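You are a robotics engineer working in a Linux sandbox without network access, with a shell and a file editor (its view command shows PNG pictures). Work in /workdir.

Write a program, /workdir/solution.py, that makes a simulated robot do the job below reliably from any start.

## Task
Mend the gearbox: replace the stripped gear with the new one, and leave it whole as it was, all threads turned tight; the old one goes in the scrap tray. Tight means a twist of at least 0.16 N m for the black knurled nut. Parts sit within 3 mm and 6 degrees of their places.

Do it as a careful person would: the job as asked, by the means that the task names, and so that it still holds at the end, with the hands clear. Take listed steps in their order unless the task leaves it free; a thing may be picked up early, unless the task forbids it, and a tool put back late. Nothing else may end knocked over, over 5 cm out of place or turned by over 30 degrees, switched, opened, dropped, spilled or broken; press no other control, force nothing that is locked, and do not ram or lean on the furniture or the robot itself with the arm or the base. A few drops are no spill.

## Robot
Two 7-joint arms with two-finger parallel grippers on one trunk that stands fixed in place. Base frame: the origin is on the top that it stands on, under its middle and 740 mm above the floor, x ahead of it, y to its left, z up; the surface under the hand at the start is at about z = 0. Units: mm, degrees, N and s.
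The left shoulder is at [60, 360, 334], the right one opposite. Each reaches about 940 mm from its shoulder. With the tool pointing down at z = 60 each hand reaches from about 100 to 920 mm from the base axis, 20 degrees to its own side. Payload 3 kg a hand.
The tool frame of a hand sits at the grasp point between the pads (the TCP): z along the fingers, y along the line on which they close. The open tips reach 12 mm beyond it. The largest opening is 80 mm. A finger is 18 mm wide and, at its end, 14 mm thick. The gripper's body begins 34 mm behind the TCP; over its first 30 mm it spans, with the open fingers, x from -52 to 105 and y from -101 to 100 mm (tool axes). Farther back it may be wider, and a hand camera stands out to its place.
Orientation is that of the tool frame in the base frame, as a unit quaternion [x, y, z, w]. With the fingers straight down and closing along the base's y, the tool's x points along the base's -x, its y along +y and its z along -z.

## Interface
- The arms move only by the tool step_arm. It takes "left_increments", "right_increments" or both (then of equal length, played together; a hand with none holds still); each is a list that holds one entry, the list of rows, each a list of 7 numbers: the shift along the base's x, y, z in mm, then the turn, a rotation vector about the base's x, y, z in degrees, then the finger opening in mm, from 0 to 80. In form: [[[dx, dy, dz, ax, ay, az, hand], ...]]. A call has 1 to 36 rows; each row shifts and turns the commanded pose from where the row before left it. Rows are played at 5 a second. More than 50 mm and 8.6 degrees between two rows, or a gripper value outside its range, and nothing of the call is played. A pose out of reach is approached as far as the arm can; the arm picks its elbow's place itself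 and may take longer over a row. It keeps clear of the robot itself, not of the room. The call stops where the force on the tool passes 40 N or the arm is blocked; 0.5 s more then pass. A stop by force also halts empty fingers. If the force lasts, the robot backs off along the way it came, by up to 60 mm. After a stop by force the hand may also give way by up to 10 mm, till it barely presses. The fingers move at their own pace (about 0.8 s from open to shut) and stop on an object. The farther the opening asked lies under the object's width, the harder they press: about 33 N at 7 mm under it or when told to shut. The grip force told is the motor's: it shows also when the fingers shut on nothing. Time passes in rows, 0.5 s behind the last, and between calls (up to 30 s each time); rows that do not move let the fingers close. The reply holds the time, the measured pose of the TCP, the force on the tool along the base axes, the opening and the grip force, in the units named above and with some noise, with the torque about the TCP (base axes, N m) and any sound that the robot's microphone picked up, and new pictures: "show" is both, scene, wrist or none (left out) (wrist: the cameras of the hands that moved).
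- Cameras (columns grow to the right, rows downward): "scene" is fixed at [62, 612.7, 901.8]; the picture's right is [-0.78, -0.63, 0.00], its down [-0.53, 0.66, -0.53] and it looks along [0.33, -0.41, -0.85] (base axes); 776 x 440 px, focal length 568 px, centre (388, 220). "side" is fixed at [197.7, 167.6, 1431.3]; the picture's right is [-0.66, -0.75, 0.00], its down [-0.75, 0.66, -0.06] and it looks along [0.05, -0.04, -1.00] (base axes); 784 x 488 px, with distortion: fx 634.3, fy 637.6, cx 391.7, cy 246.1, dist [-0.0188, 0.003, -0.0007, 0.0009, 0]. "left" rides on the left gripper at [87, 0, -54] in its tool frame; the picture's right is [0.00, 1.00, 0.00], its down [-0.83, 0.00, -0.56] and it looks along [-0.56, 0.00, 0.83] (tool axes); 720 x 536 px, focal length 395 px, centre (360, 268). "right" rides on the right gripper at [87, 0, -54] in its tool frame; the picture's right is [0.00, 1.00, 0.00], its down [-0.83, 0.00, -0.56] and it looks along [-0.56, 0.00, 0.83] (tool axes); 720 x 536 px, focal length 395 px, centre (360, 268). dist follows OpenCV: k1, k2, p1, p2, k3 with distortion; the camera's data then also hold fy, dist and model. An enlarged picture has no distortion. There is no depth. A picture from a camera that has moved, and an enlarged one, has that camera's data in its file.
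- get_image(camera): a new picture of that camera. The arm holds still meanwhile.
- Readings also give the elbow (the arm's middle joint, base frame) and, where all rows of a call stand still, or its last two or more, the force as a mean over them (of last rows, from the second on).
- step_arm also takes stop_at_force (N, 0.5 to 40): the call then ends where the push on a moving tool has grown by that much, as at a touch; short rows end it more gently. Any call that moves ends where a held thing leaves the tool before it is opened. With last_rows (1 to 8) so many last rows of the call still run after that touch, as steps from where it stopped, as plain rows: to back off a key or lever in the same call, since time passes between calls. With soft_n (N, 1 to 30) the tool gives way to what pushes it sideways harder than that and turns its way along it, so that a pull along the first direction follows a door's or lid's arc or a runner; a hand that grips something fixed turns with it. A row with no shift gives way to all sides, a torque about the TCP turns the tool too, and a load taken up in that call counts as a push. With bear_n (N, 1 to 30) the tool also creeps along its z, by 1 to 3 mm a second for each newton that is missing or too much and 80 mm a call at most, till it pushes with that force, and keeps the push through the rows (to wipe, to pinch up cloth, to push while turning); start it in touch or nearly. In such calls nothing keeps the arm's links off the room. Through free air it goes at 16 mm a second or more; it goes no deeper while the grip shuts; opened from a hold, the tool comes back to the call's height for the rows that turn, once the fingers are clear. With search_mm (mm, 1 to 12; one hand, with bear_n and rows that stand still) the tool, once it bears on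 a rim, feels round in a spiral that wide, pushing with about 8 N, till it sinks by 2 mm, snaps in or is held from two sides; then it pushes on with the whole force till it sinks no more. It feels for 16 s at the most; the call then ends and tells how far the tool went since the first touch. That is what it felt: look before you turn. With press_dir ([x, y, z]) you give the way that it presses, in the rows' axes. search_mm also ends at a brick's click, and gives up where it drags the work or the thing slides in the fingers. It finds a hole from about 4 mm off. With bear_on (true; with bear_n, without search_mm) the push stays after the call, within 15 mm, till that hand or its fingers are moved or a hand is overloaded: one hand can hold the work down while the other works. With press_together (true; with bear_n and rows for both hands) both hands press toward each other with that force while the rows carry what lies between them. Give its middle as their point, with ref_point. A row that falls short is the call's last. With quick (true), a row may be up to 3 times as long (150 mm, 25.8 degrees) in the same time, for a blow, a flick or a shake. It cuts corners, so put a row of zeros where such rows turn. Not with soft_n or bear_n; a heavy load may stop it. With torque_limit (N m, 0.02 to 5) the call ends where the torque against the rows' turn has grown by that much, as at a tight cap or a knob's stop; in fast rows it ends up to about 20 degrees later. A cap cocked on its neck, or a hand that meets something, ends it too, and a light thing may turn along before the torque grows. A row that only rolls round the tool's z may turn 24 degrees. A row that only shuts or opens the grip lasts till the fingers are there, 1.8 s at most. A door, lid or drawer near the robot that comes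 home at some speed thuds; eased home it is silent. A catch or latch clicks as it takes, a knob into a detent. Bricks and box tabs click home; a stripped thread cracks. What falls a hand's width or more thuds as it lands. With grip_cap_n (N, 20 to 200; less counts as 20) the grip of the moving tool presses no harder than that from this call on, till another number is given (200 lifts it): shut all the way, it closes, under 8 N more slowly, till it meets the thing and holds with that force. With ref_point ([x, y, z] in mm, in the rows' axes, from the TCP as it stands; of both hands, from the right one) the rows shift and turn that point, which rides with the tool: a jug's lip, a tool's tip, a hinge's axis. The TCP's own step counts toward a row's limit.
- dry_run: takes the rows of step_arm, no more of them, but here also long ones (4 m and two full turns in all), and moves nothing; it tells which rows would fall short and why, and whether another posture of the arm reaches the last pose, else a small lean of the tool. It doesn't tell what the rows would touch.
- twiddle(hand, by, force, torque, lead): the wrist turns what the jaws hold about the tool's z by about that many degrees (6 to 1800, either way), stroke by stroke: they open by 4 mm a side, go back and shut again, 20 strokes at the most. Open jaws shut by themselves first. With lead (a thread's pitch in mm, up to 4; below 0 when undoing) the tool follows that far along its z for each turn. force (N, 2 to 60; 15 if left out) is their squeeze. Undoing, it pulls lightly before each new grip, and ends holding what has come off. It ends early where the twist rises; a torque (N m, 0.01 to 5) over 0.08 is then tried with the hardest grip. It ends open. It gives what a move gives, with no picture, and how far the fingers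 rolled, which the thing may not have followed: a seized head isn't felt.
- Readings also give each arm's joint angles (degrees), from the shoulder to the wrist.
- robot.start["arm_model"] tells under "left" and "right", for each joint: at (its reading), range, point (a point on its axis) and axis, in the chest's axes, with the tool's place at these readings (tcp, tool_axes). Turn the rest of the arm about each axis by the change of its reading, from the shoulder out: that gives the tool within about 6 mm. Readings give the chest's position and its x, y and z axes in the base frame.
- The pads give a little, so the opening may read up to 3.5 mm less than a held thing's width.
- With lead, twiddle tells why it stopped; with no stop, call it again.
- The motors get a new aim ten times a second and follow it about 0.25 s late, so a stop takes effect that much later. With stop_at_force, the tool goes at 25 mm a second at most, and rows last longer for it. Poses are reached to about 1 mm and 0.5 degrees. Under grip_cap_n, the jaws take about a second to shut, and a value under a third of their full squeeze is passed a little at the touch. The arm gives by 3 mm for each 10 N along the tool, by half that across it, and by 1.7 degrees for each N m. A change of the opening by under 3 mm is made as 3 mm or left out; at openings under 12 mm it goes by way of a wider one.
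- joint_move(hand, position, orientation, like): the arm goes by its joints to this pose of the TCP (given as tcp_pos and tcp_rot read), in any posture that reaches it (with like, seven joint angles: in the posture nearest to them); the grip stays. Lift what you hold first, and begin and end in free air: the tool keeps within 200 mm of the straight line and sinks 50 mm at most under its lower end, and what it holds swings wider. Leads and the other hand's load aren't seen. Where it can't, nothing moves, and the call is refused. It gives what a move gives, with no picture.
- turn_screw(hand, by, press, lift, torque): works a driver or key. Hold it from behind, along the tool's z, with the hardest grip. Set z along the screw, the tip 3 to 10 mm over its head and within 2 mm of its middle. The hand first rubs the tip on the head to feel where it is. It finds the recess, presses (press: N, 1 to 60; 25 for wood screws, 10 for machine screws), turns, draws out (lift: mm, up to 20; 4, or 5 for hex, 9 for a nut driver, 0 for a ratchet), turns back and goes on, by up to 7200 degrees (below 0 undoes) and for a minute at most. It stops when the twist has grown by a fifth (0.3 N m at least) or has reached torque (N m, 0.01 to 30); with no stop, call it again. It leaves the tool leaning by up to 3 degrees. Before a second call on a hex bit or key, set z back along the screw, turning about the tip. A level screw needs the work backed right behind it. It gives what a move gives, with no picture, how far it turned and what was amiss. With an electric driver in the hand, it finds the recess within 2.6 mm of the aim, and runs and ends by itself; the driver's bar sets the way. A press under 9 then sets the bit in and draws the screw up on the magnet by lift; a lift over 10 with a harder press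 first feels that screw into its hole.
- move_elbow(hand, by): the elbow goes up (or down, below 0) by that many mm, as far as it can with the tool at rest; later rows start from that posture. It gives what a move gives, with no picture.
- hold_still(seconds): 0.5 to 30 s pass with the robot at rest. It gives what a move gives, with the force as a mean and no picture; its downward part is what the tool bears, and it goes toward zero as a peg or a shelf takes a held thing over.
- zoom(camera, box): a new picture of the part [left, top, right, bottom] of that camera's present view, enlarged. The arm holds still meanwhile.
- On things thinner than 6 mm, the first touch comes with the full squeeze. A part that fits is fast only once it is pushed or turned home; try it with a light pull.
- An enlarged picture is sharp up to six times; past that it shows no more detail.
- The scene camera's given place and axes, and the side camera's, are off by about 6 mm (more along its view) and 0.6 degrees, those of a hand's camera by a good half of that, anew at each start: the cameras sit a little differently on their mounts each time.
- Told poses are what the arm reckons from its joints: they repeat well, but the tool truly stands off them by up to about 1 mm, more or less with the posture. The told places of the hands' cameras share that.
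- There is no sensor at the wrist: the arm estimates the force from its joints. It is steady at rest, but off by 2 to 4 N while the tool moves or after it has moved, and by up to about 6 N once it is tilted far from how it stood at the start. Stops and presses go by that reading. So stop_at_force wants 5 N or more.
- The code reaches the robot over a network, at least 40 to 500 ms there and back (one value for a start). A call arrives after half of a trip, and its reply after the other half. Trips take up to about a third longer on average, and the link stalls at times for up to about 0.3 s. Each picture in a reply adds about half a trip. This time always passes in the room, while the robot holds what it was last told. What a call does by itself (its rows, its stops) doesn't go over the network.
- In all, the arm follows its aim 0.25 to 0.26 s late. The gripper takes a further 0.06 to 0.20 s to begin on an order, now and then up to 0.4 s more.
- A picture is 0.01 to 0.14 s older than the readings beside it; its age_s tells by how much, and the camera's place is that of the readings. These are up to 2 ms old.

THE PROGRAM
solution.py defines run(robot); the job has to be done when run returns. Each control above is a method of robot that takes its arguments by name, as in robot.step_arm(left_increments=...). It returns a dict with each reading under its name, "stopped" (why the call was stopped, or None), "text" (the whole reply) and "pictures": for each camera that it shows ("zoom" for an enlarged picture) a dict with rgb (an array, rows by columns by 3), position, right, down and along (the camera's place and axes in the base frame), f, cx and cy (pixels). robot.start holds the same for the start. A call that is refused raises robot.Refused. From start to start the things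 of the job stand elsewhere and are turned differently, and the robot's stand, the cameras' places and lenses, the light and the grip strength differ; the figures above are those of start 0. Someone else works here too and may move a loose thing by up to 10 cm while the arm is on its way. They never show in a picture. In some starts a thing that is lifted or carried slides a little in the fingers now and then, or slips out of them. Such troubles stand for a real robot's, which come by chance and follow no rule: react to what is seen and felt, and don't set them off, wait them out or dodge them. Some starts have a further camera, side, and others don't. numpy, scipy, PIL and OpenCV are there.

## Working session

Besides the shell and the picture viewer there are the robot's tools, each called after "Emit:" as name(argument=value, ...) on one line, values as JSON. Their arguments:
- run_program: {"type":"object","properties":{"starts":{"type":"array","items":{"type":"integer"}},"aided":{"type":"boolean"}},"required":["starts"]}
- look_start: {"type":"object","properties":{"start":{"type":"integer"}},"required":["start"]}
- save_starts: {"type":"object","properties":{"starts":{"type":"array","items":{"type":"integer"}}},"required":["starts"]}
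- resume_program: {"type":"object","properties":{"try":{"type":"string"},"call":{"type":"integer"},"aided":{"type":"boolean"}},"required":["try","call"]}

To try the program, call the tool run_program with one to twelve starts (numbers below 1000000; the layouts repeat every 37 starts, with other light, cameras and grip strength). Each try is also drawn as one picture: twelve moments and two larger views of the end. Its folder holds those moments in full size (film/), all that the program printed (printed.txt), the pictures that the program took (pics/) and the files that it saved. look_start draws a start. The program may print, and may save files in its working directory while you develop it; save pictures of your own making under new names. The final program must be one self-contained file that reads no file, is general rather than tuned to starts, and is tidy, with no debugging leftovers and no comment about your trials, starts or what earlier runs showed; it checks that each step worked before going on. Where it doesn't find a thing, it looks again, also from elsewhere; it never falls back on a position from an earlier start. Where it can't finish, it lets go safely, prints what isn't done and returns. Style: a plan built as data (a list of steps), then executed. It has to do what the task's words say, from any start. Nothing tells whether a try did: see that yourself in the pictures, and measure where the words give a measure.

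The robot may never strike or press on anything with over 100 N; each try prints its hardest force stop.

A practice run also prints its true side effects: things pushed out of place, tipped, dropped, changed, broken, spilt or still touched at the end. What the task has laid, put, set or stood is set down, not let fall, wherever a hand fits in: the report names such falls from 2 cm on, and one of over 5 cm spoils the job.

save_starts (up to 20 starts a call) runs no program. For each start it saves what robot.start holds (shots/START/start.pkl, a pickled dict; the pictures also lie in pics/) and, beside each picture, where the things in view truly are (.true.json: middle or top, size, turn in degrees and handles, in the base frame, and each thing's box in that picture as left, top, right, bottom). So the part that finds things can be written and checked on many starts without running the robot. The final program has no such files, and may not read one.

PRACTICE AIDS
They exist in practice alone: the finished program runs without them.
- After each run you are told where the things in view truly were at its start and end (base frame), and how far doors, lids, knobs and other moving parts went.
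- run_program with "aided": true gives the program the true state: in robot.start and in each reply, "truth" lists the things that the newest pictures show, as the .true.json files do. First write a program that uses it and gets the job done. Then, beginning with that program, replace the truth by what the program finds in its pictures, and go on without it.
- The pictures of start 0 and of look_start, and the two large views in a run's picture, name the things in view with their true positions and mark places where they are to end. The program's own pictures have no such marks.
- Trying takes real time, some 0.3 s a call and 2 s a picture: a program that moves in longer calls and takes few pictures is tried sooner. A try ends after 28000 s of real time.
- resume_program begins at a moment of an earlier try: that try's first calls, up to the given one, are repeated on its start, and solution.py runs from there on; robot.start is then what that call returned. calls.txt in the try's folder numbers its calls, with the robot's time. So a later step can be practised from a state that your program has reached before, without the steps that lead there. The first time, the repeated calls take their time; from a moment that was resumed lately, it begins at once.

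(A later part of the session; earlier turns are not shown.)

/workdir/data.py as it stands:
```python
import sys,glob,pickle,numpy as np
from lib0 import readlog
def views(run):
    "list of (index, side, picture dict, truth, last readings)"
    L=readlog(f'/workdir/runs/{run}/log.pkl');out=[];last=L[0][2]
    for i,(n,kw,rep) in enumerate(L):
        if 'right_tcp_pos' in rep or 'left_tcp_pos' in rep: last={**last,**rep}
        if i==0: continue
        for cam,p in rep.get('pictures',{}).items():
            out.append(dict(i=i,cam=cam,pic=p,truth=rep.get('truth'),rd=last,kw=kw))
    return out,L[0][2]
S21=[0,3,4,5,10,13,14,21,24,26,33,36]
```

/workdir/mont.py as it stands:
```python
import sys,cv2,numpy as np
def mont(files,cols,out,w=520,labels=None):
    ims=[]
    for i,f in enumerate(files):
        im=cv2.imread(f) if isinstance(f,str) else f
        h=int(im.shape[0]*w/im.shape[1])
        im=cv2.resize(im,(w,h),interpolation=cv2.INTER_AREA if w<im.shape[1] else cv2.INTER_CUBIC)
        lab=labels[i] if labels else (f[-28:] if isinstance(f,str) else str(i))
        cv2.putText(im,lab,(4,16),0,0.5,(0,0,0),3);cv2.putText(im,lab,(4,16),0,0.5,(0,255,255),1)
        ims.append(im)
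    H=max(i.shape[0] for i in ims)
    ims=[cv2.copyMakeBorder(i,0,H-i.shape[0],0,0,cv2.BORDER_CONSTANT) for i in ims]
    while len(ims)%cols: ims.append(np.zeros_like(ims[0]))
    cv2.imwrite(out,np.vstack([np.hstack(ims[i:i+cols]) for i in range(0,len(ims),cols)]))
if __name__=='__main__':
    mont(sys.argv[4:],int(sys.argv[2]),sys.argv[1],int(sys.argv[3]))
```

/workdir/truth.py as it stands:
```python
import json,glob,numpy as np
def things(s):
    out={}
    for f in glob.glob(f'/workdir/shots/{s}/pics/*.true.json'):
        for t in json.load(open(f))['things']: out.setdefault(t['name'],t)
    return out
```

```bash
cd /workdir && awk '$1>=270 && $1<=335' runs/024_start29/trace.txt | cut -c1-170 | grep -v "choose_grasp\|glimpse\|see_load $" | head -120
```

```text
 270  657.5   . r step [  0.    0.  -43.1   0. ] 9.0 p [328.6, 45.9, 135.4] F [-0.3, -0.8, 1.1] Mz -0.12 op 46.5  ose now lies on the row's line, as far along as the tool
 271  659.0   . r step [0.  0.  1.3 0. ] p [328.8, 46.2, 136.8] F [0.2, 0.0, -0.3] Mz -0.16 op 46.5   
 272  660.3   . r step [-0.5 -1.8 -1.6  0. ] p [328.5, 45.0, 135.3] F [0.5, 1.9, 1.1] Mz -0.13 op 46.5   
 273  666.6   . r step [  0.    0.  -41.9   0. ] 9.0 p [328.7, 44.9, 101.3] F [1.2, -1.6, 3.1] Mz -0.15 op 46.5  ose now lies on the row's line, as far along as the tool 
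 274  668.0   . r step [0.  0.  2.5 0. ] p [328.6, 44.7, 103.3] F [2.0, -1.2, 0.2] Mz -0.12 op 46.5   
 275  669.3   . r step [0. 0. 0. 4.] p [328.4, 44.8, 103.1] F [2.3, 0.3, -0.3] Mz -0.04 op 46.5   
 276  671.6   . r step [ 0.   0.  -9.7  0. ] 9.0 p [328.7, 45.2, 100.9] F [0.5, -1.5, 1.8] Mz -0.01 op 46.5  ose now lies on the row's line, as far along as the tool got 
 277  673.0   . r step [0.  0.  2.5 0. ] p [328.4, 45.0, 103.1] F [0.4, -1.5, -0.2] Mz -0.22 op 46.5   
 278  674.3   . r step [ 0.  0.  0. -8.] p [328.2, 44.9, 103.1] F [0.4, 0.3, 0.1] Mz -0.29 op 46.5   
 279  676.5   . r step [ 0.   0.  -9.7  0. ] 9.0 p [328.2, 44.9, 101.0] F [1.5, 0.4, 2.7] Mz -0.24 op 46.5  ose now lies on the row's line, as far along as the tool got 
 280  677.9   . r step [0.  0.  2.5 0. ] p [328.3, 44.9, 103.3] F [1.3, 1.2, 0.4] Mz -0.32 op 46.5   
 281  679.6   . r step [ 0.   0.   0.  11.9] p [328.9, 44.8, 103.2] F [2.3, -1.8, -0.5] Mz -0.82 op 46.5   
 282  681.5   . r step [ 0.   0.  -9.8  0. ] 9.0 p [328.8, 44.9, 103.1] F [0.5, -4.3, 4.5] Mz -0.54 op 46.5  ose now lies on the row's line, as far along as the tool got 
 283  682.9   . r step [0.  0.  2.5 0. ] p [328.8, 44.8, 103.3] F [1.6, 1.0, -6.0] Mz -0.54 op 46.5   
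 284  684.3   . r step [ 0.   0.   0.  -5.5] p [328.1, 44.9, 105.8] F [1.5, -1.4, -0.3] Mz -0.19 op 46.5   
 285  686.5   . r step [  0.    0.  -12.4   0. ] 9.0 p [328.3, 45.0, 100.9] F [0.9, -1.2, 2.8] Mz -0.19 op 46.5  ose now lies on the row's line, as far along as the tool 
 286  687.9   . r step [0.  0.  2.5 0. ] p [328.5, 44.9, 102.8] F [1.4, -1.2, 0.3] Mz -0.31 op 46.5   
 287  689.4   . r step [ 0.   0.   0.  -4.4] p [328.3, 44.8, 103.1] F [0.9, -1.1, 0.1] Mz -0.38 op 46.5   
 288  691.6   . r step [ 0.   0.  -9.7  0. ] 9.0 p [328.2, 45.1, 100.9] F [0.6, -1.4, 2.2] Mz -0.4 op 46.5  ose now lies on the row's line, as far along as the tool got 
 288  691.6   TROUBLE in fit : the new gear doesn't go on
 288  691.6  recover 
 289  693.4   . r step [ 0.   0.  84.1  0. ] p [328.3, 44.3, 184.8] F [1.1, -0.3, -1.9] Mz -0.3 op 46.5   
 289  693.4  fit new gear
 289  693.4   take_upright new gear right
 289  693.4    take new gear
 289  693.4   look_at_gearbox 
 290  695.0    . r step [-19.1 -55.3   0.2   1.8] p [309.5, -10.4, 185.0] F [1.7, 0.0, -1.4] Mz -0.1 op 46.5   
 291  695.0    sight_gearbox [323.8  31.6   0.  251.1] 8 3 -> [323.7  32.    0.  251.1]
 291  695.0   look_at_gearbox  -> ..
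 291  695.0    sight_held new gear [309.5 -10.4 172.6 -37.4] -> (0.20, [307.7 -14.  172.6 -40.5])
 291  695.0   see_load  -> [  -4.     0.5  -12.4 -111. ]
 291  695.0   free_spot right
 291  695.0   free_spot  -> ([318. 294.  12.], 60.00)
 291  695.0   set_down [318. 294.  12.] 60.00
 292  699.6    . r step [  8.5 304.4   0.  -10.5] p [318.0, 294.1, 184.6] F [1.4, -2.9, -0.3] Mz -0.14 op 46.5   
 293  707.1    . r step [   0.    -0.1 -151.2    0. ] 11.0 p [318.2, 294.4, 32.7] F [2.5, -1.5, 2.2] Mz -0.02 op 46.5   
 294  709.4    . r step [ -0.2  -0.4 -13.3   0. ] 7.0 p [318.5, 294.5, 27.5] F [2.2, -1.1, 3.7] Mz -0.12 op 46.5  ose now lies on the row's line, as far along as the tool
 295  710.8    . r step [0.  0.  0.6 0. ] p [318.5, 294.5, 27.5] F [2.3, -0.9, 3.4] Mz -0.12 op 46.5   
 295  710.8    release 
 296  712.4     . r step [0. 0. 0. 0.] p [318.5, 294.4, 27.7] F [1.8, -1.4, 1.9] Mz -0.12 op 54.6   
 296  712.4    release  -> [318.5 294.5  15.1 -47.4]
 297  714.7    . r step [  0.    0.  157.3   0. ] p [318.1, 293.8, 185.8] F [2.7, -1.4, -0.1] Mz -0.06 op 54.6   
 297  714.7   TROUBLE in fit : the new gear slid in the fingers
 297  714.7  recover 
 297  714.7  fit new gear
 297  714.7   take_upright new gear right
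 297  714.7    take new gear
 297  714.7     find new gear
 298  716.4      . r step [ 0.   0.  29.2  0. ] p [318.2, 294.0, 214.3] F [2.9, -3.1, 1.3] Mz -0.34 op 54.6   
 299  718.5      . r join  p [318.6, 294.6, 214.9] F [3.1, -1.2, 0.0] Mz -0.03 op 54.6 [ 69  34  -1  87   0  59 -28]  
 300  720.1      . r step [ -0.1  -0.1 -49.9  -0.2] p [317.8, 294.4, 164.9] F [0.8, -3.0, -0.4] Mz -0.24 op 54.6   
 301  720.1      sight new gear [318.5 294.5  12.    0. ] -> (0.70, [318.3 295.4  12.   22.4])
 301  720.1     find  -> <right y94 p0>
 301  720.1     close_on new gear [318.3 295.4  12.   22.4] <right y94 p0>
 302  722.6      . r step [ 0.5  1.   0.  -2.2] p [318.9, 295.4, 164.7] F [0.6, -2.3, 0.0] Mz -0.15 op 61.6   
 303  728.5      . r step [  -0.6   -0.  -114.7    0. ] 11.0 p [318.8, 295.1, 50.0] F [1.5, -1.0, 2.1] Mz -0.05 op 61.6   
 304  732.3      . r step [ -0.5   0.3 -25.    0.1] 8.0 p [318.9, 295.0, 25.4] F [3.6, 0.1, 2.8] Mz -0.02 op 61.6   
 305  734.4      . r step [0. 0. 0. 0.] p [318.9, 295.0, 25.3] F [3.8, 0.0, 2.8] Mz -0.05 op 46.9   
 306  734.4       sight_held new gear [318.9 295.4  12.   22.4] -> (0.63, [318.7 295.6  12.   22.6])
 306  734.4      see_load  -> [  0.7   0.2 -13.3 -71.7]
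 307  737.7     . r step [  0.    0.  159.7   0. ] p [318.3, 295.3, 185.2] F [1.1, -1.3, -1.0] Mz -0.31 op 46.9   
 307  737.7   look_at_gearbox 
 308  741.1    . r step [  -9.1 -305.9   -0.2  -23.1] p [310.0, -10.4, 184.8] F [1.6, -0.7, -0.2] Mz -0.26 op 46.9   
 309  741.1    sight_gearbox [323.7  32.    0.  251.1] 8 3 -> [323.8  32.    0.  251.1]
 309  741.1   look_at_gearbox  -> ..
 309  741.1    sight_held new gear [310.1 -10.  171.5  -0.8] -> (0.45, [309.1 -10.1 171.5  -0.9])
 309  741.1   see_load  -> [  0.    0.9 -13.3 -71.9]
 309  741.1   free_spot right
 309  741.1   free_spot  -> ([318. 294.  12.], 60.00)
 309  741.1   set_down [318. 294.  12.] 60.00
 310  745.6    . r step [  7.8 304.    0.2 -11. ] p [317.6, 293.3, 184.4] F [2.9, -0.4, 0.6] Mz -0.28 op 46.9   
 311  753.1    . r step [   0.2    0.3 -150.1    0. ] 11.0 p [317.9, 293.1, 35.8] F [-0.1, -0.5, 2.3] Mz -0.13 op 46.9   
 312  756.4    . r step [ -0.1   0.5 -15.5   0. ] 7.0 p [317.9, 293.7, 25.5] F [0.5, -2.4, 1.6] Mz -0.11 op 46.9  ose now lies on the row's line, as far along as the tool
 313  757.8    . r step [0.  0.  0.6 0. ] p [318.0, 293.6, 26.5] F [1.0, -1.8, -0.1] Mz -0.22 op 46.9   
 313  757.8    release 
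 314  759.4     . r step [0. 0. 0. 0.] p [318.0, 293.7, 26.4] F [0.9, -1.8, 0.1] Mz -0.22 op 54.9   
 314  759.4    release  -> [318.2 294.   13.2 -11.7]
 315  761.7    . r step [  0.    0.  158.6   0. ] p [317.7, 293.6, 184.2] F [4.1, -1.2, -0.6] Mz -0.35 op 54.9   
 315  761.7   TROUBLE in fit : the new gear slid in the fingers
 315  761.7  recover 
 315  761.7  fit new gear
 315  761.7   take_upright new gear right
 315  761.7    take new gear
 315  761.7     find new gear
 316  763.5      . r step [ 0.   0.  30.8  0. ] p [318.1, 293.3, 215.2] F [1.2, -0.3, -0.5] Mz -0.39 op 54.9   
 317  765.5      . r join  p [317.9, 293.7, 214.9] F [1.4, -0.3, 1.8] Mz -0.29 op 54.9 [ 67  34   2  87  -1  59 -27]  
 318  767.2      . r step [  0.3   0.3 -49.9  -0. ] p [318.5, 293.8, 165.0] F [2.2, -1.3, 1.5] Mz -0.19 op 54.9   
 319  767.2      sight new gear [318.2 294.   12.    0. ] -> (0.72, [317.6 293.9  12.   24.3])
 319  767.2     find  -> <right y96 p0>
 319  767.2     close_on new gear [317.6 293.9  12.   24.3] <right y96 p0>
 320  769.5      . r step [-0.9  0.1  0.   0.2] p [318.4, 293.9, 165.2] F [2.3, -1.2, 1.4] Mz -0.19 op 61.9   
 321  775.5      . r step [  -0.8   -0.  -115.2    0. ] 11.0 p [317.3, 294.2, 49.4] F [1.1, -1.9, 2.3] Mz -0.19 op 61.9   
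 322  779.3      . r step [  0.3  -0.3 -24.4   0.2] 8.0 p [317.8, 294.0, 25.3] F [2.1, -1.1, 2.8] Mz -0.22 op 61.9   
 323  781.1      . r step [0. 0. 0. 0.] p [317.8, 294.1, 25.4] F [2.0, -1.0, 2.8] Mz -0.22 op 46.9   
 324  781.1       sight_held new gear [317.8 293.9  12.   24.3] -> (0.63, [317.5 294.3  12.   24.3])
 324  781.1      see_load  -> [  0.2   0.3 -13.4 -72.4]
 325  784.4     . r step [  0.    0.  159.6   0. ] p [317.5, 294.3, 184.7] F [0.0, -1.1, 0.8] Mz -0.31 op 46.9   
 325  784.4   look_at_gearbox 
 326  787.8    . r step [  -8.2 -304.9    0.3  -25.5] p [310.0, -10.7, 185.0] F [1.4, 0.7, -0.1] Mz -0.25 op 46.9   
 327  787.8    sight_gearbox [323.8  32.    0.  251.1] 8 3 -> [323.7  31.7   0.  251.1]
 327  787.8   look_at_gearbox  -> ..
 327  787.8    sight_held new gear [309.9 -10.9 171.6  -1.3] -> (0.44, [309.4 -10.9 171.6  -1.2])
 327  787.8   see_load  -> [ -0.3   0.5 -13.4 -72.2]
 328  790.3   . r step [18.6 56.8  0.   0.3] p [327.9, 46.5, 184.7] F [0.3, -3.1, -0.9] Mz -0.14 op 46.9   
 329  793.5   . r step [  0.7  -0.4 -45.5   0. ] 11.0 p [330.1, 45.9, 139.9] F [0.2, -0.9, 2.7] Mz -0.13 op 46.9   
 330  794.9   . r step [-1.5  0.2 -3.7 -0.1] p [328.5, 46.0, 136.4] F [0.8, -1.5, 2.1] Mz -0.24 op 46.9   
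 331  797.0   . r step [  0.   0. -42.   0.] 9.0 p [328.7, 46.5, 132.6] F [2.2, -1.7, 0.8] Mz -0.42 op 46.9  ose now lies on the row's line, as far along as the tool got 
 332  798.7   . r step [0.  0.  5.1 0. ] p [328.0, 46.2, 138.0] F [2.5, -1.6, -0.9] Mz -0.4 op 46.9   
 333  800.0   . r step [ 1.   1.2 -1.8 -0.1] p [328.8, 47.5, 135.6] F [2.2, -1.8, 0.2] Mz -0.28 op 46.9   
 334  802.0   . r step [  0.    0.  -41.2   0. ] 9.0 p [328.8, 47.5, 133.8] F [2.7, -1.3, 2.6] Mz -0.22 op 46.9  ose now lies on the row's line, as far along as the tool 
 335  803.5   . r step [0.  0.  3.9 0. ] p [328.6, 47.3, 137.4] F [2.1, -0.5, 0.3] Mz -0.16 op 46.9   
```

```bash
cd /workdir && awk '$1>=248 && $1<=270' runs/024_start29/trace.txt | cut -c1-170 | grep -v "choose_grasp\|glimpse\|see_load $"; awk '$1>=335 && $1<=348' runs/024_start29/trace.txt | cut -c1-170 | grep -v "choose_grasp\|glimpse\|see_load $"; grep fit_mount runs/024_*/trace.txt | cut -c1-200; python3 t13.py 024_start29
```

```text
 248  609.9    . r step [  0.2  -0.6 -14.7   0. ] 7.0 p [396.3, -246.3, 28.7] F [2.2, -1.2, 3.3] Mz -0.13 op 46.9  ose now lies on the row's line, as far along as the too
 249  611.3    . r step [0.  0.  0.6 0. ] p [396.1, -246.5, 29.0] F [2.4, -0.8, 2.0] Mz 0.02 op 46.9   
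 249  611.3    release 
 250  613.0     . r step [0. 0. 0. 0.] p [396.2, -246.5, 29.0] F [2.4, -0.8, 2.1] Mz 0.02 op 54.9   
 250  613.0    release  -> [ 396.  -246.4   16.2  127.4]
 251  615.3    . r step [  0.   0. 156.   0.] p [395.7, -246.3, 185.3] F [0.0, -0.7, -0.9] Mz -0.39 op 54.9   
 251  615.3  fit new gear
 251  615.3   take_upright new gear right
 251  615.3    take new gear
 251  615.3     find new gear
 252  616.9      . r step [ 0.   0.  29.7  0. ] p [395.8, -246.0, 214.8] F [1.7, 0.2, -0.6] Mz -0.25 op 54.9   
 253  621.3      . r join  p [318.5, 294.8, 214.2] F [3.1, -0.7, 2.3] Mz -0.29 op 54.9 [ 66  34   2  88  -2  59 -57]  
 254  622.9      . r step [  0.   -0.2 -49.2  -0.1] p [318.1, 294.3, 165.8] F [1.3, -0.7, 2.7] Mz -0.11 op 54.9   
 255  622.9      sight new gear [318.5 294.6  12.    0. ] -> (0.71, [318.7 295.1  12.   17.9])
 255  622.9     find  -> <right y126 p0>
 255  622.9     close_on new gear [318.7 295.1  12.   17.9] <right y126 p0>
 256  625.4      . r step [ 0.6  0.8  0.  -0.4] p [319.0, 295.4, 165.7] F [-0.2, -1.0, 2.0] Mz -0.02 op 61.9   
 257  631.5      . r step [  -0.3   -0.3 -115.7    0. ] 11.0 p [318.8, 295.1, 50.7] F [1.2, -0.4, 3.4] Mz 0.03 op 61.9   
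 258  635.3      . r step [ -0.1  -0.  -25.7   0.1] 8.0 p [318.7, 295.1, 24.6] F [0.5, -1.7, 2.3] Mz 0.07 op 61.9   
 259  637.4      . r step [0. 0. 0. 0.] p [318.6, 295.0, 24.4] F [0.8, -1.6, 2.3] Mz 0.08 op 46.9   
 260  637.4       sight_held new gear [318.6 295.   12.   17.9] -> (0.60, [318.8 295.2  12.   18. ])
 260  637.4      see_load  -> [   0.1   -0.3  -12.4 -107.7]
 261  640.7     . r step [  0.    0.  160.6   0. ] p [318.9, 294.7, 185.2] F [1.2, 0.2, -0.6] Mz -0.1 op 46.9   
 261  640.7   look_at_gearbox 
 262  644.1    . r step [  -9.8 -305.6   -0.2  -54.7] p [309.1, -10.6, 185.7] F [0.7, -0.7, -0.2] Mz -0.09 op 46.9   
 263  644.1    sight_gearbox [323.7  31.6   0.  251.1] 8 3 -> [323.8  31.6   0.  251.1]
 263  644.1   look_at_gearbox  -> ..
 263  644.1    sight_held new gear [309.1 -10.6 173.3 -36.4] -> (0.43, [308.7 -10.8 173.3 -36.6])
 263  644.1   see_load  -> [  -0.3    0.3  -12.4 -108. ]
 264  646.6   . r step [19.6 56.4  0.  -0.4] p [328.4, 46.2, 185.2] F [0.7, -2.1, 0.3] Mz -0.03 op 46.5   
 265  649.7   . r step [  0.3  -0.4 -47.    0. ] 11.0 p [328.3, 45.7, 138.4] F [0.1, -1.1, 2.4] Mz -0.08 op 46.5   
 266  651.2   . r step [ 0.4  0.1 -3.2  0. ] p [329.5, 46.6, 136.7] F [-0.5, -0.7, 4.5] Mz -0.07 op 46.5   
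 267  652.9   . r step [  0.    0.  -43.3   0. ] 9.0 p [329.6, 46.5, 136.7] F [-0.6, -0.1, 1.8] Mz -0.12 op 46.5  ose now lies on the row's line, as far along as the tool
 268  654.3   . r step [0. 0. 0. 0.] p [329.6, 46.5, 136.7] F [-0.5, 0.1, 1.4] Mz -0.12 op 46.5   
 269  655.6   . r step [-0.4  0.6 -1.5  0. ] p [328.7, 45.9, 136.5] F [0.5, -0.5, 2.5] Mz -0.16 op 46.5   
 270  657.5   . r step [  0.    0.  -43.1   0. ] 9.0 p [328.6, 45.9, 135.4] F [-0.3, -0.8, 1.1] Mz -0.12 op 46.5  ose now lies on the row's line, as far along as the tool
 335  803.5   . r step [0.  0.  3.9 0. ] p [328.6, 47.3, 137.4] F [2.1, -0.5, 0.3] Mz -0.16 op 46.9   
 336  804.9   . r step [-0.5 -2.5 -1.2 -0.1] p [328.3, 45.0, 136.4] F [1.9, 1.1, 2.0] Mz -0.15 op 46.9   
 337  811.7   . r step [  0.   0. -42.   0.] 9.0 p [329.2, 45.8, 98.4] F [1.1, 0.1, 3.2] Mz -0.13 op 46.9  ose now lies on the row's line, as far along as the tool got 
 338  813.1   . r step [0.  0.  0.6 0. ] p [329.0, 45.6, 99.2] F [1.4, 0.1, 2.1] Mz -0.18 op 46.9   
 338  813.1   release 
 339  814.6    . r step [0. 0. 0. 0.] p [329.0, 45.6, 99.2] F [1.4, 0.1, 2.3] Mz -0.17 op 54.9   
 339  814.6   release  -> [328.9  45.4  85.8  -1.3]
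 340  816.4   . r step [ 0.   0.  85.8  0. ] p [329.0, 45.8, 185.3] F [2.3, -1.5, 0.1] Mz -0.42 op 54.9   
 340  816.4  fit green gear
 340  816.4   take_upright green gear right
 340  816.4    take green gear
 340  816.4     find green gear
 341  818.2      . r step [ 0.   0.  29.7  0. ] p [329.3, 45.7, 214.3] F [1.0, -0.9, -1.4] Mz -0.16 op 54.9   
 342  821.3      . r join  p [422.0, -66.0, 214.8] F [-0.9, 2.5, 1.2] Mz -0.15 op 54.9 [ 49  -4 -10 142  -1  41 -95]  
 343  822.9      . r step [  0.2  -0.  -49.8   0.1] p [422.5, -66.0, 165.2] F [0.3, 0.5, 1.1] Mz -0.01 op 54.9   
 344  822.9      sight green gear [422.2 -66.   12.    0. ] -> (0.64, [422.3 -65.9  12.   26.7])
 344  822.9     find  -> <right y135 p0>
 344  822.9     close_on green gear [422.3 -65.9  12.   26.7] <right y135 p0>
 345  825.7      . r step [-0.2  0.1  0.   0. ] p [422.4, -65.9, 165.1] F [-0.6, 0.1, 0.9] Mz -0.08 op 61.9   
 346  831.6      . r step [  -0.1   -0.  -115.1    0. ] 11.0 p [422.4, -65.6, 50.0] F [-0.7, -1.1, 2.5] Mz -0.22 op 61.9   
 347  835.5      . r step [ -0.1  -0.3 -25.   -0.2] 8.0 p [422.4, -65.8, 24.5] F [2.2, -1.0, 1.7] Mz -0.15 op 61.9   
 348  837.8      . r step [0. 0. 0. 0.] p [422.3, -65.9, 24.9] F [2.6, -0.7, 1.5] Mz -0.17 op 46.9   
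runs/024_start1/trace.txt:  14   24.7      fit_mount ([306.9  23.9   0.1 253.6], [305.5  26.2  -0.2 253.6], [309.7  23.9   0.  253.6], [307.2  23.9   0.1 253.6], [307.4  24.   -0.7 253.7]) True -> ([ 
runs/024_start1/trace.txt:  43   92.2      fit_mount ([310.4  26.7   1.2 253.4], [308.   26.5   0.8 253. ], [310.8  28.1   0.5 253.3], [309.8  25.8   1.2 253.3], [310.5  26.3   0.8 253.5], [310.4  26.
runs/024_start13/trace.txt:  16   30.1      fit_mount ([ 312.1 -103.9   -3.9  239.7], [309.7 -97.3  -3.9 239.7], [ 319.6 -103.    -3.8  239.7], [ 312.  -104.8   -3.4  239.7], [ 311.2 -105.5   -4.1  23
runs/024_start17/trace.txt:  15   25.3      fit_mount ([366.2 118.7  -5.9 278.7], [364.7 117.6  -6.4 278.5], [364.  121.2  -6.4 278.8], [366.3 119.6  -6.2 278.6], [366.4 119.7  -5.4 279. ], [366.5 119
runs/024_start29/trace.txt:  14   28.3      fit_mount ([320.4  35.4   5.1 251.2], [324.1  36.1   5.  251.3], [318.9  32.2   5.  251.2], [321.   34.4   5.5 251.2], [321.1  34.7   5.6 251.2]) True -> ([
runs/024_start29/trace.txt:  43  101.2      fit_mount ([325.8  29.3   1.  251.1], [321.1  29.7  -0.7 250.9], [326.4  33.3  -0.5 251. ], [325.5  28.7  -0.4 251.1]) True -> ([ 2.1  2.6  0.9  0.2  0.1 -0
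runs/024_start4/trace.txt:  15   27.1      fit_mount ([331.   43.6   2.  274.7], [328.6  46.2   1.6 274.6], [334.1  45.4   1.7 274.8], [331.2  43.3   1.5 274.7], [331.2  42.9   2.  275. ], [331.4  43.
runs/024_start9/trace.txt:  16   33.5      fit_mount ([305.1  11.3   1.2 254. ], [302.7  11.4   1.1 254.1], [304.9  13.9   1.  253.9], [305.4  11.6   1.6 254. ], [304.9  11.9   1.7 254. ], [305.2  11.
024_start29
  241 stripped  z 97 held [ -0.2 -12.8] seen 0.35 [0.2 0.6] -0.4 true [ -1.1   0.2 -12.8] tilt 0 op 46.9
  260 new gear  z 24 held [  0.  -12.4] seen 0.60 [ 0.  -0.3] 0.1 true [ -0.2  -0.3 -12.4] tilt 0 op 46.9
  263 new gear  z185 held [  0.  -12.4] seen 0.43 [-0.3  0.3] -0.2 true [ -0.4  -0.  -12.7] tilt 0 op 46.9
  291 new gear  z185 held [  0.  -12.4] seen 0.20 [-4.   0.5] -3.1 true [  0.5  -0.3 -16. ] tilt 0 op 46.5
  306 new gear  z 25 held [  0.4 -13.3] seen 0.63 [0.6 0.2] 0.2 true [ -0.   -0.1 -13.3] tilt 0 op 46.9
  309 new gear  z184 held [  0.4 -13.3] seen 0.45 [-0.   0.9] -0.1 true [  0.4   0.1 -13.8] tilt 0 op 46.9
  324 new gear  z 25 held [ -0.2 -13.4] seen 0.63 [0.2 0.3] 0.0 true [ -0.1  -0.2 -13.4] tilt 0 op 46.9
  327 new gear  z185 held [ -0.2 -13.4] seen 0.44 [-0.4  0.5] 0.1 true [ -0.3  -0.1 -14. ] tilt 0 op 46.9
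  349 green gea z 24 held [  0.  -12.9] seen 0.60 [ 0.8 -0.2] 0.0 true [ -0.6  -0.4 -12.9] tilt 0 op 46.9
  352 green gea z184 held [  0.  -12.9] seen 0.45 [0.3 0.5] 0.1 true [ -1.5   0.2 -12.5] tilt 0 op 46.9
  382 yellow ge z 39 held [ -0.5 -27.8] seen 0.46 [0.2 0.8] 0.0 true [ -0.8   0.  -27.8] tilt 0 op 15.4
  385 yellow ge z184 held [ -0.5 -27.8] seen 0.33 [0.6 0.5] -0.2 true [ -0.8  -0.4 -27.9] tilt 0 op 15.4
  401 cover     z 24 held [ -0.3 -12.7] seen 0.64 [-0.2  0.5] -0.1 true [ -0.9  -0.4 -12.7] tilt 0 op 45.5
  404 cover     z214 held [ -0.3 -12.7] seen 0.51 [-0.4  0.4] 0.0 true [ -1.   -0.1 -12.8] tilt 0 op 45.5
  420 nut at th z 27 held [  0.  -15.8] seen 0.69 [ 0.5 -0.5] 3.4 true [ -0.   -0.1 -15.8] tilt 0 op 25.9
  436 nut at th z 28 held [  0.1 -16.3] seen 0.71 [ 0.6 -0.8] 4.6 true [  0.1  -0.7 -16.3] tilt 2 op 25.5
  439 nut at th z184 held [  0.1 -16.3] seen 0.70 [1.1 0.6] 2.4 true [  1.   -0.2 -16.7] tilt 2 op 25.5
  454 nut at th z 27 held [ -0.2 -15.9] seen 0.67 [ 1.5 -0.4] -6.6 true [  0.1  -0.  -15.9] tilt 0 op 26.2
  457 nut at th z184 held [ -0.2 -15.9] seen 0.75 [1.2 0.5] -7.0 true [  0.1   0.1 -15.1] tilt 0 op 26.2
  473 nut at th z146 held [  0.4 -16.5] seen 0.71 [ 1.3 -0.6] 1.8 true [ -0.2  -0.1 -16.8] tilt 0 op 25.5
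  517 nut at th z141 held [  0.  -17.1] seen 0.74 [ 7.1 -0.1] -7.7 true [  0.1  -0.4 -13.1] tilt 0 op 26.2
  557 nut at th z 28 held [  0.4 -16.2] seen 0.66 [0.7 0.1] 4.1 true [ -0.2  -0.3 -16.2] tilt 0 op 25.5
  560 nut at th z185 held [  0.4 -16.2] seen 0.66 [1.6 0. ] 1.2 true [ -0.9   0.  -15.6] tilt 0 op 25.5
  576 nut at th z147 held [  0.6 -17. ] seen 0.74 [ 0.9 -0.7] 3.7 true [  0.8   0.6 -17.3] tilt 0 op 25.5
```

```bash
cd /workdir && echo START4; awk '$1>=15 && $1<=36' runs/024_start4/trace.txt | cut -c1-200 | grep -v "glimpse\|see_load $"; echo START13;  awk '$1>=306 && $1<=322' runs/024_start13/trace.txt | cut -c1-170 | grep -v "choose_grasp\|see_load $"; echo START29; awk '$1>=360 && $1<=376' runs/024_start29/trace.txt | cut -c1-170 | grep -v "choose_grasp\|see_load $"
```

```text
START4
  15   27.1      sight_gearbox [331.2  42.9   0.  275. ] 18 3 [-12.  -8.  -4.   0.   4.   8.  12.] -> [331.4  43.    1.5 274.8]
  15   27.1      fit_mount ([331.   43.6   2.  274.7], [328.6  46.2   1.6 274.6], [334.1  45.4   1.7 274.8], [331.2  43.3   1.5 274.7], [331.2  42.9   2.  275. ], [331.4  43.    1.5 274.8]) True -> ([
  16   32.0     . r join  p [218.1, 43.9, 215.0] F [-0.5, -2.7, 2.3] Mz -0.07 op 79.9 [ 49 -11  23 151 -17  36  86]  
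  17   33.4     . r step [ -0.1   0.1 -50.   -0.1] p [217.9, 44.2, 165.3] F [-0.4, 0.8, 1.8] Mz 0.01 op 79.9   
  18   33.4     sight new gear [222.  42.  12.   0.] -> (0.71, [221.3  42.   12.   29.1])
  18   33.4     choose_grasp new gear <right y0 p-15>
  18   33.4     choose_grasp  -> <right y-7 p-15>
  18   33.4    find  -> <right y-7 p-15>
  18   33.4    close_on new gear [221.3  42.   12.   29.1] <right y-7 p-15>
  19   35.7     . r step [ 3.4 -2.2  0.  -7. ] p [221.3, 42.1, 165.2] F [-2.0, -0.8, -0.3] Mz -0.11 op 34.4   
  20   41.4     . r step [  -0.    -0.1 -115.2    0. ] 11.0 p [221.4, 42.1, 50.2] F [0.0, -0.4, 0.6] Mz -0.03 op 34.4   
  21   44.2     . r step [ -0.1  -0.1 -17.2   0.3] 8.0 p [220.8, 42.0, 33.9] F [-0.4, -1.5, 5.8] Mz 0.02 op 34.4   
  22   45.2     . r step [0. 0. 0. 0.] p [220.9, 41.5, 34.1] F [-0.1, -1.2, 2.4] Mz -0.01 op 15.9   after the stop); the commanded pose is now the measured one 
  22   45.2     TROUBLE in close_on : stopped in row 1 (right hand): the force on the tool passed its limit at 40 N (the readings are from after the stop); the commanded pose is now the measured one
  22   45.2  recover 
  23   47.4   . r step [  0.    0.  150.9   0. ] p [220.5, 41.7, 185.6] F [-2.0, 0.5, -0.5] Mz -0.09 op 15.9   
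  23   47.4  bring_within_reach new gear
  23   47.4   choose_grasp new gear
  23   47.4   choose_grasp  -> <right y5 p0>
  23   47.4  unscrew nut at the output end
  23   47.4   grip_nut nut at the output end 1
  23   47.4    look_at_gearbox 
  24   48.8     . r step [ 0.   0.  29.4  0. ] p [220.3, 42.0, 215.2] F [0.1, -0.2, -0.4] Mz -0.2 op 15.9   
  25   53.0     . r join  p [335.1, 1.1, 214.9] F [0.6, -0.9, 0.7] Mz -0.09 op 15.9 [ 56  -6  -4 145  -1  41 -41]  
  26   54.1     . r step [  0.1  -0.  -29.9   0.3] p [334.9, 0.9, 185.0] F [0.1, -0.1, 0.9] Mz -0.14 op 15.9   
  27   54.1     sight_gearbox [331.4  45.9   0.  274.7] 8 3 -> [331.5  46.2   0.  274.8]
  27   54.1    look_at_gearbox  -> ..
  27   54.1    close_on nut at the output end [338.4 -36.5 124.  274.8] <right y54 p0>
  28   56.7     . r step [  3.5 -37.4   0.  -41.3] p [339.0, -36.6, 184.8] F [1.5, -0.5, 0.8] Mz -0.17 op 40.0   
  29   58.6     . r step [ -0.6   0.1 -24.8   0. ] 11.0 p [338.7, -36.2, 160.0] F [0.2, -0.2, 2.3] Mz -0.07 op 40.0   
  30   61.2     . r step [ -0.3  -0.3 -20.    0. ] 8.0 p [338.2, -36.3, 148.2] F [1.6, 0.1, 3.4] Mz 0.02 op 40.0  ose now lies on the row's line, as far along as the tool got 
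  30   61.2     TROUBLE in close_on : the fingers didn't get round the nut at the output end
  30   61.2  recover 
  31   62.5   . r step [ 0.   0.  36.8  0. ] p [338.6, -36.6, 184.6] F [0.1, 0.8, -0.3] Mz -0.28 op 40.0   
  31   62.5  unscrew nut at the output end
  31   62.5   grip_nut nut at the output end 1
  31   62.5    look_at_gearbox 
  32   63.9     . r step [ 0.   0.  30.4  0. ] p [338.5, -36.6, 214.7] F [-0.2, -0.8, 1.8] Mz -0.22 op 40.0   
  33   65.7     . r join  p [335.6, 1.2, 214.6] F [-0.7, -0.2, -0.2] Mz 0.06 op 40.0 [ 55  -6  -2 144   0  41 -42]  
  34   66.8     . r step [ -0.3   0.1 -29.6  -0.2] p [335.1, 1.3, 185.5] F [-0.5, 0.5, 1.6] Mz -0.11 op 40.0   
  35   66.8     sight_gearbox [331.5  46.2   0.  274.8] 8 3 -> [331.6  46.1   0.  274.7]
  35   66.8    look_at_gearbox  -> ..
  35   66.8    close_on nut at the output end [338.4 -36.6 124.  274.7] <right y54 p0>
  36   69.3     . r step [  3.3 -37.9  -0.5 -40.9] p [338.4, -36.5, 184.4] F [0.3, -0.5, 0.6] Mz -0.01 op 40.0   
START13
 306  603.4   . l step [ 0.   0.  51.1  0. ] p [290.3, -139.1, 185.4] F [-0.6, -1.7, 0.2] Mz -0.17 op 23.3   
 306  603.4  fit cover
 306  603.4   take_upright cover left
 306  603.4    take cover
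 306  603.4     find cover
 307  604.4      . l step [ 0.   0.  29.6  0. ] p [290.9, -138.9, 214.8] F [0.6, -0.5, -0.8] Mz -0.16 op 23.3   
 308  606.4      . l join  p [280.0, 110.4, 215.2] F [0.9, -1.9, 0.4] Mz -0.08 op 23.3 [ 27 -30  25 165  18  44   4]  
 309  607.6      . l step [  0.1  -0.3 -50.2  -0.1] p [280.3, 109.6, 165.1] F [-1.1, -1.8, 0.7] Mz -0.08 op 23.3   
 310  607.6      glimpse cover [305.5  94.2  12.  328.1] 14 -> (0.72, [303.5  94.2  12.  328. ])
 310  607.6      sight cover [303.5  94.2  12.  328. ] -> (0.69, [304.3  94.2  12.  328.1])
 310  607.6     find  -> <left y-32 p0>
 310  607.6     close_on cover [304.3  94.2  12.  328.1] <left y-32 p0>
 311  609.0      . l step [ 24.  -15.4   0.    0.1] p [303.8, 94.4, 165.3] F [-0.1, -2.2, -1.4] Mz -0.16 op 62.2   
 312  615.0      . l step [   0.5   -0.2 -125.3    0. ] 11.0 p [303.9, 94.2, 40.2] F [-0.4, -1.2, -0.1] Mz -0.08 op 62.2   
 313  617.0      . l step [  0.4   0.  -15.4   0.1] 8.0 p [304.7, 94.2, 31.6] F [0.0, -0.7, 0.0] Mz 0.06 op 62.2  ose now lies on the row's line, as far along as the tool
 313  617.0      TROUBLE in close_on : the fingers didn't get round the cover
 313  617.0  recover 
 314  619.0   . l step [  0.    0.  153.4   0. ] p [304.4, 94.3, 184.8] F [0.0, 1.1, -0.3] Mz -0.1 op 62.2   
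 314  619.0  fit cover
 314  619.0   take_upright cover left
 314  619.0    take cover
 314  619.0     find cover
 315  620.2      . l step [ 0.   0.  30.2  0. ] p [304.6, 94.4, 215.2] F [-0.1, -0.8, -0.1] Mz 0.0 op 62.2   
 316  621.1      . l join  p [278.8, 110.4, 215.1] F [1.2, -1.5, -0.4] Mz 0.02 op 62.2 [ 26 -30  26 165  18  44   4]  
 317  622.3      . l step [  0.   -0.3 -50.1   0.1] p [279.4, 109.8, 165.3] F [-1.4, -1.0, -0.3] Mz 0.05 op 62.2   
 318  622.3      glimpse cover [304.3  94.2  12.  328.1] 14 -> (0.14, [290.3  84.2  12.  230. ])
 318  622.3      sight cover [290.3  84.2  12.  230. ] -> (0.11, [289.5  84.2  12.  230. ])
 318  622.3      glimpse cover [304.3  94.2  12.  328.1] 130 -> (0.56, [278.3 186.2  12.  322. ])
 318  622.3      sight cover [278.3 186.2  12.  322. ] -> (0.54, [279.2 187.1  12.  321.4])
 319  624.5      . l step [ 0.   0.  49.7  0. ] p [278.5, 110.1, 214.9] F [-0.8, 0.0, 0.2] Mz -0.18 op 62.2   
 320  625.9      . l join  p [255.8, 205.7, 215.0] F [1.6, -1.1, -0.4] Mz 0.03 op 62.2 [ 34 -25   5 161   2  72  -2]  
 321  627.1      . l step [ -0.    0.1 -50.   -0.2] p [256.0, 205.8, 165.3] F [0.9, -1.2, 1.0] Mz 0.09 op 62.2   
 322  627.1      glimpse cover [279.2 187.1  12.  321.4] 14 -> (0.70, [279.2 187.1  12.  322. ])
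 322  627.1      sight cover [279.2 187.1  12.  322. ] -> (0.67, [279.4 187.2  12.  321.5])
 322  627.1     find  -> <left y-39 p28>
 322  627.1     close_on cover [279.4 187.2  12.  321.5] <left y-39 p28>
START29
 360  862.4      . r step [ 0.   0.  29.9  0. ] p [318.3, 16.9, 214.7] F [1.0, -0.9, 0.3] Mz -0.29 op 54.9   
 361  864.5      . r join  p [278.1, -146.1, 215.2] F [1.0, -0.3, 0.2] Mz -0.32 op 54.9 [ 58 -35 -16 170 -13  45 -33]  
 362  866.2      . r step [  0.    0.5 -50.2   0.1] p [277.6, -145.2, 164.6] F [1.4, -1.1, 2.3] Mz -0.15 op 54.9   
 363  866.2      glimpse yellow gear [ 278.1 -145.6   12.   254.7] 14 -> (0.93, [ 278.1 -145.6   12.     0. ])
 363  866.2      sight yellow gear [ 278.1 -145.6   12.     0. ] -> (0.72, [ 277.5 -145.5   12.     2.7])
 363  866.2     find  -> <right y87 p0>
 363  866.2     close_on yellow gear [ 277.5 -145.5   12.     2.7] <right y87 p0>
 364  869.2      . r step [-0.1 -0.3  0.   0. ] p [277.6, -145.2, 164.6] F [1.4, -1.1, 2.3] Mz -0.15 op 33.9   
 365  874.7      . r step [  -0.1   -0.3 -102.6    0. ] 11.0 p [278.0, -145.6, 61.5] F [2.0, -1.0, 4.6] Mz -0.04 op 33.9   
 366  878.4      . r step [ -0.5   0.1 -22.5   0. ] 8.0 p [278.2, -145.3, 39.1] F [-0.1, -0.6, 2.9] Mz -0.15 op 33.9   
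 367  880.2      . r step [0. 0. 0. 0.] p [278.2, -145.3, 39.0] F [-0.1, -0.6, 2.9] Mz -0.15 op 0.0   
 368  882.0      . r step [0. 0. 0. 0.] p [278.2, -145.3, 39.0] F [-0.1, -0.6, 2.9] Mz -0.15 op 33.9   
 368  882.0      TROUBLE in close_on : the fingers missed the yellow gear
 368  882.0  recover 
 369  884.3   . r step [  0.   0. 146.   0.] p [278.0, -145.5, 185.2] F [1.7, 0.0, -1.5] Mz -0.44 op 33.9   
 369  884.3  fit yellow gear
 369  884.3   take_upright yellow gear right
 369  884.3    take yellow gear
 369  884.3     find yellow gear
 370  886.0      . r step [ 0.   0.  29.8  0. ] p [277.6, -145.5, 215.1] F [1.3, -0.6, -1.7] Mz -0.58 op 33.9   
 371  888.2      . r join  p [277.1, -145.2, 214.6] F [0.8, -1.7, 3.0] Mz 0.07 op 33.9 [ 31 -35  16 170  13  44 -15]  
 372  890.0      . r step [  0.4  -0.3 -49.6   0.1] p [277.5, -145.7, 165.6] F [1.3, -0.3, 2.0] Mz -0.05 op 33.9   
 373  890.0      glimpse yellow gear [ 277.5 -145.5   12.     2.7] 14 -> (0.09, [ 263.5 -135.5   12.     0. ])
 373  890.0      sight yellow gear [ 263.5 -135.5   12.     0. ] -> (0.04, [ 257.6 -133.8   12.     4.1])
 373  890.0      glimpse yellow gear [ 277.5 -145.5   12.     2.7] 130 -> (0.93, [ 239.5 -115.5   12.     0. ])
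 373  890.0      sight yellow gear [ 239.5 -115.5   12.     0. ] -> (0.70, [ 238.6 -115.    12.     3.2])
 374  892.6      . r step [ 0.   0.  49.4  0. ] p [277.5, -146.0, 215.1] F [1.1, -2.9, 0.9] Mz -0.28 op 33.9   
 375  894.2      . r join  p [238.4, -115.3, 214.7] F [1.1, -3.0, 0.0] Mz -0.01 op 33.9 [ 41 -35  15 170  12  45   6]  
 376  895.8      . r step [  0.2   0.3 -49.7  -0.1] p [238.8, -114.6, 165.3] F [-0.2, -1.7, 0.6] Mz -0.16 op 33.9   
```

```bash
cd /workdir && grep -n "TROUBLE\|free_spot  ->\|release  ->\|sight_gearbox" runs/024_start1/trace.txt | cut -c1-150 | tail -50; cat t9.py
```

```text
50:  28   62.5    release  -> [ 402.4 -113.7   12.9  -17.9]
59:  33   72.5      sight_gearbox [308.6  26.8   0.  253.8] 18 3 [-12.  -8.  -4.   0.   4.   8.  12.] -> [310.4  26.7   1.2 253.4]
61:  35   76.2      sight_gearbox [310.4  26.7   0.  253.4] 18 3 [-12.  -8.  -4.   0.   4.   8.  12.] -> [308.   26.5   0.8 253. ]
63:  37   82.3      sight_gearbox [308.   26.5   0.  253. ] 18 3 [-12.  -8.  -4.   0.   4.   8.  12.] -> [310.8  28.1   0.5 253.3]
65:  39   86.4      sight_gearbox [310.8  28.1   0.  253.3] 18 3 [-12.  -8.  -4.   0.   4.   8.  12.] -> [309.8  25.8   1.2 253.3]
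67:  41   89.3      sight_gearbox [309.8  25.8   0.  253.3] 18 3 [-12.  -8.  -4.   0.   4.   8.  12.] -> [310.5  26.3   0.8 253.5]
69:  43   92.2      sight_gearbox [310.5  26.3   0.  253.5] 18 3 [-12.  -8.  -4.   0.   4.   8.  12.] -> [310.4  26.3   0.6 253.5]
72:  45   94.6     sight_gearbox [309.5  27.5   0.  253.6] 8 3 -> [309.6  28.    0.  253.7]
184: 105  234.0   free_spot  -> ([306. 214.  12.], 255.00)
192: 110  250.0    release  -> [306.  214.1  12.7 476.4]
200: 115  259.6     sight_gearbox [309.6  28.    0.  253.7] 8 3 -> [309.1  27.    0.  253.6]
312: 175  399.7   free_spot  -> ([330. 278.  12.], 210.00)
320: 180  414.6    release  -> [329.7 278.2  12.4 431.6]
328: 185  423.1     sight_gearbox [309.1  27.    0.  253.6] 8 3 -> [309.   27.4   0.  253.7]
343: 192  437.7   free_spot  -> ([402. 246.  12.], 75.00)
351: 197  453.1    release  -> [402.4 246.1  12.3 255.2]
359: 202  460.7     sight_gearbox [309.   27.4   0.  253.7] 8 3 -> [309.   27.5   0.  253.7]
374: 209  475.1   free_spot  -> ([ 298. -154.   12.], 75.00)
382: 214  489.4    release  -> [ 298.4 -154.4   13.3  254.9]
390: 219  496.2     sight_gearbox [309.   27.5   0.  253.7] 8 3 -> [309.1  27.3   0.  253.7]
405: 226  513.0   free_spot  -> ([450. 142.  12.], -15.00)
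413: 231  529.9    release  -> [450.  142.1  12.6 164.9]
422: 236  537.7      sight_gearbox [309.1  27.3   0.  253.7] 8 3 -> [309.   26.8   0.  253.8]
444: 250  573.6    release  -> [ 404.5 -270.4   20.3  127.3]
471: 263  603.2    sight_gearbox [309.   26.8   0.  253.8] 8 3 -> [308.8  26.7   0.  253.8]
483: 269  619.7   release  -> [313.   41.3  85.8 -34.6]
510: 282  647.1    sight_gearbox [308.8  26.7   0.  253.8] 8 3 -> [308.9  27.2   0.  253.7]
516: 282  647.1   free_spot  -> ([ 402. -138.   12.], 90.00)
524: 287  661.9    release  -> [ 402.2 -137.8   17.7  126.3]
526: 288  664.2   TROUBLE in fit : the green gear slid in the fingers
551: 298  684.0    sight_gearbox [308.9  27.2   0.  253.7] 8 3 -> [309.1  27.3   0.  253.7]
563: 304  698.3   release  -> [304.5  12.6  95.5   2.2]
590: 317  722.1    sight_gearbox [309.1  27.3   0.  253.7] 8 3 -> [309.3  27.5   0.  253.8]
608: 329  744.2   release  -> [296.2 -16.4 103.7  -4.2]
635: 342  769.8    sight_gearbox [309.3  27.5   0.  253.8] 8 3 -> [309.   27.3   0.  253.8]
641: 342  769.8   free_spot  -> ([402. 246.  12.], 75.00)
649: 347  785.9    release  -> [403.1 246.6  15.4 254.8]
651: 348  788.1   TROUBLE in fit : the cover slid in the fingers
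676: 358  808.4    sight_gearbox [309.   27.3   0.  253.8] 8 3 -> [309.2  27.3   0.  253.8]
688: 364  822.7   release  -> [308.6  27.1 116.  254. ]
715: 377  847.8    sight_gearbox [309.2  27.3   0.  253.8] 8 3 -> [308.8  26.6   0.  253.8]
727: 383  858.9   release  -> [332.1 105.8 132.6 -24.8]
735: 388  864.5     sight_gearbox [308.8  26.6   0.  253.8] 8 3 -> [309.3  26.8   0.  253.8]
852: 452 1014.1   release  -> [330.6 107.3 124.1 231.4]
877: 463 1033.2       TROUBLE in choose_grasp : no hand gets at the nut at the output end
884: 463 1033.2       TROUBLE in choose_grasp : no hand gets at the nut at the output end
891: 463 1033.2       TROUBLE in choose_grasp : no hand gets at the nut at the output end
898: 463 1033.2       TROUBLE in choose_grasp : no hand gets at the nut at the output end
905: 463 1033.2       TROUBLE in choose_grasp : no hand gets at the nut at the output end
912: 463 1033.2       TROUBLE in choose_grasp : no hand gets at the nut at the output end
import pickle,sys,cv2
from core import *
from truth import things
from mont import mont
class R: pass
def setup(s):
    T=things(s);r=R();r.start=pickle.load(open(f'/workdir/shots/{s}/start.pkl','rb'));J=Job(r)
    g=T['gearbox frame'];J.gearbox=np.r_[g['centre'][:2],0,g['yaw']]
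    tr=T.get('scrap tray') or T.get('scrap')
    J.tray=np.r_[(tr.get('centre') or tr['top'])[:2],0,tr['yaw']]
    J.board=np.r_[placed([-295,-65,0],J.tray),tr['yaw']]
    n=T['new gear'];J.loose[NEW_GEAR]=np.r_[n['centre'][:2],12,n['yaw']]
    J.worker=J.arm=max(J.left,J.right,key=J.stud_reach)
    return J
def px(p): return (int(560-p[1]*.8),int(500-p[0]*.8))
def box(im,b,c):
    P=[px(b.middle+turned([x*b.half[0],y*b.half[1],0],b.yaw)) for x,y in((1,1),(1,-1),(-1,-1),(-1,1))]
    cv2.polylines(im,[np.array(P)],True,c,1)
def draw(J):
    im=np.full((560,1120,3),255,np.uint8)
    box(im,Block(J.board[:3],J.board[3],BOARD_HALF),(200,100,0))
    for b in J.obstacles(): box(im,b,(0,0,0))
    for a in J.left,J.right: cv2.circle(im,px(a.shoulder),50,(0,0,255) if a is J.worker else (99,99,99),2)
    return im
if __name__=='__main__':
  ims=[];S=[0,1,4,5,6,35]
  for s in S:
    J=setup(s);im=draw(J);a=J.worker
    spots=placed(level_grid(BOARD_TOP*UP,(35,12),10.0).reshape(-1,3),J.board)
    ok=np.zeros(len(spots),bool);rr=ok.copy()
    for yaw in np.arange(0,360,15.):
        rr|=a.reaches(spots,yaw)
        ok|=a.reaches(spots,yaw)&(J.clearance(COVER,spots,Grasp(a,yaw,0.))>10)
    for p,o,r in zip(spots,ok,rr): cv2.circle(im,px(p),2,(0,180,0) if o else (0,200,255) if r else (200,200,200),-1)
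    ims.append(im)
  mont(ims,2,'v/m.png',900,list(map(str,S)))
```

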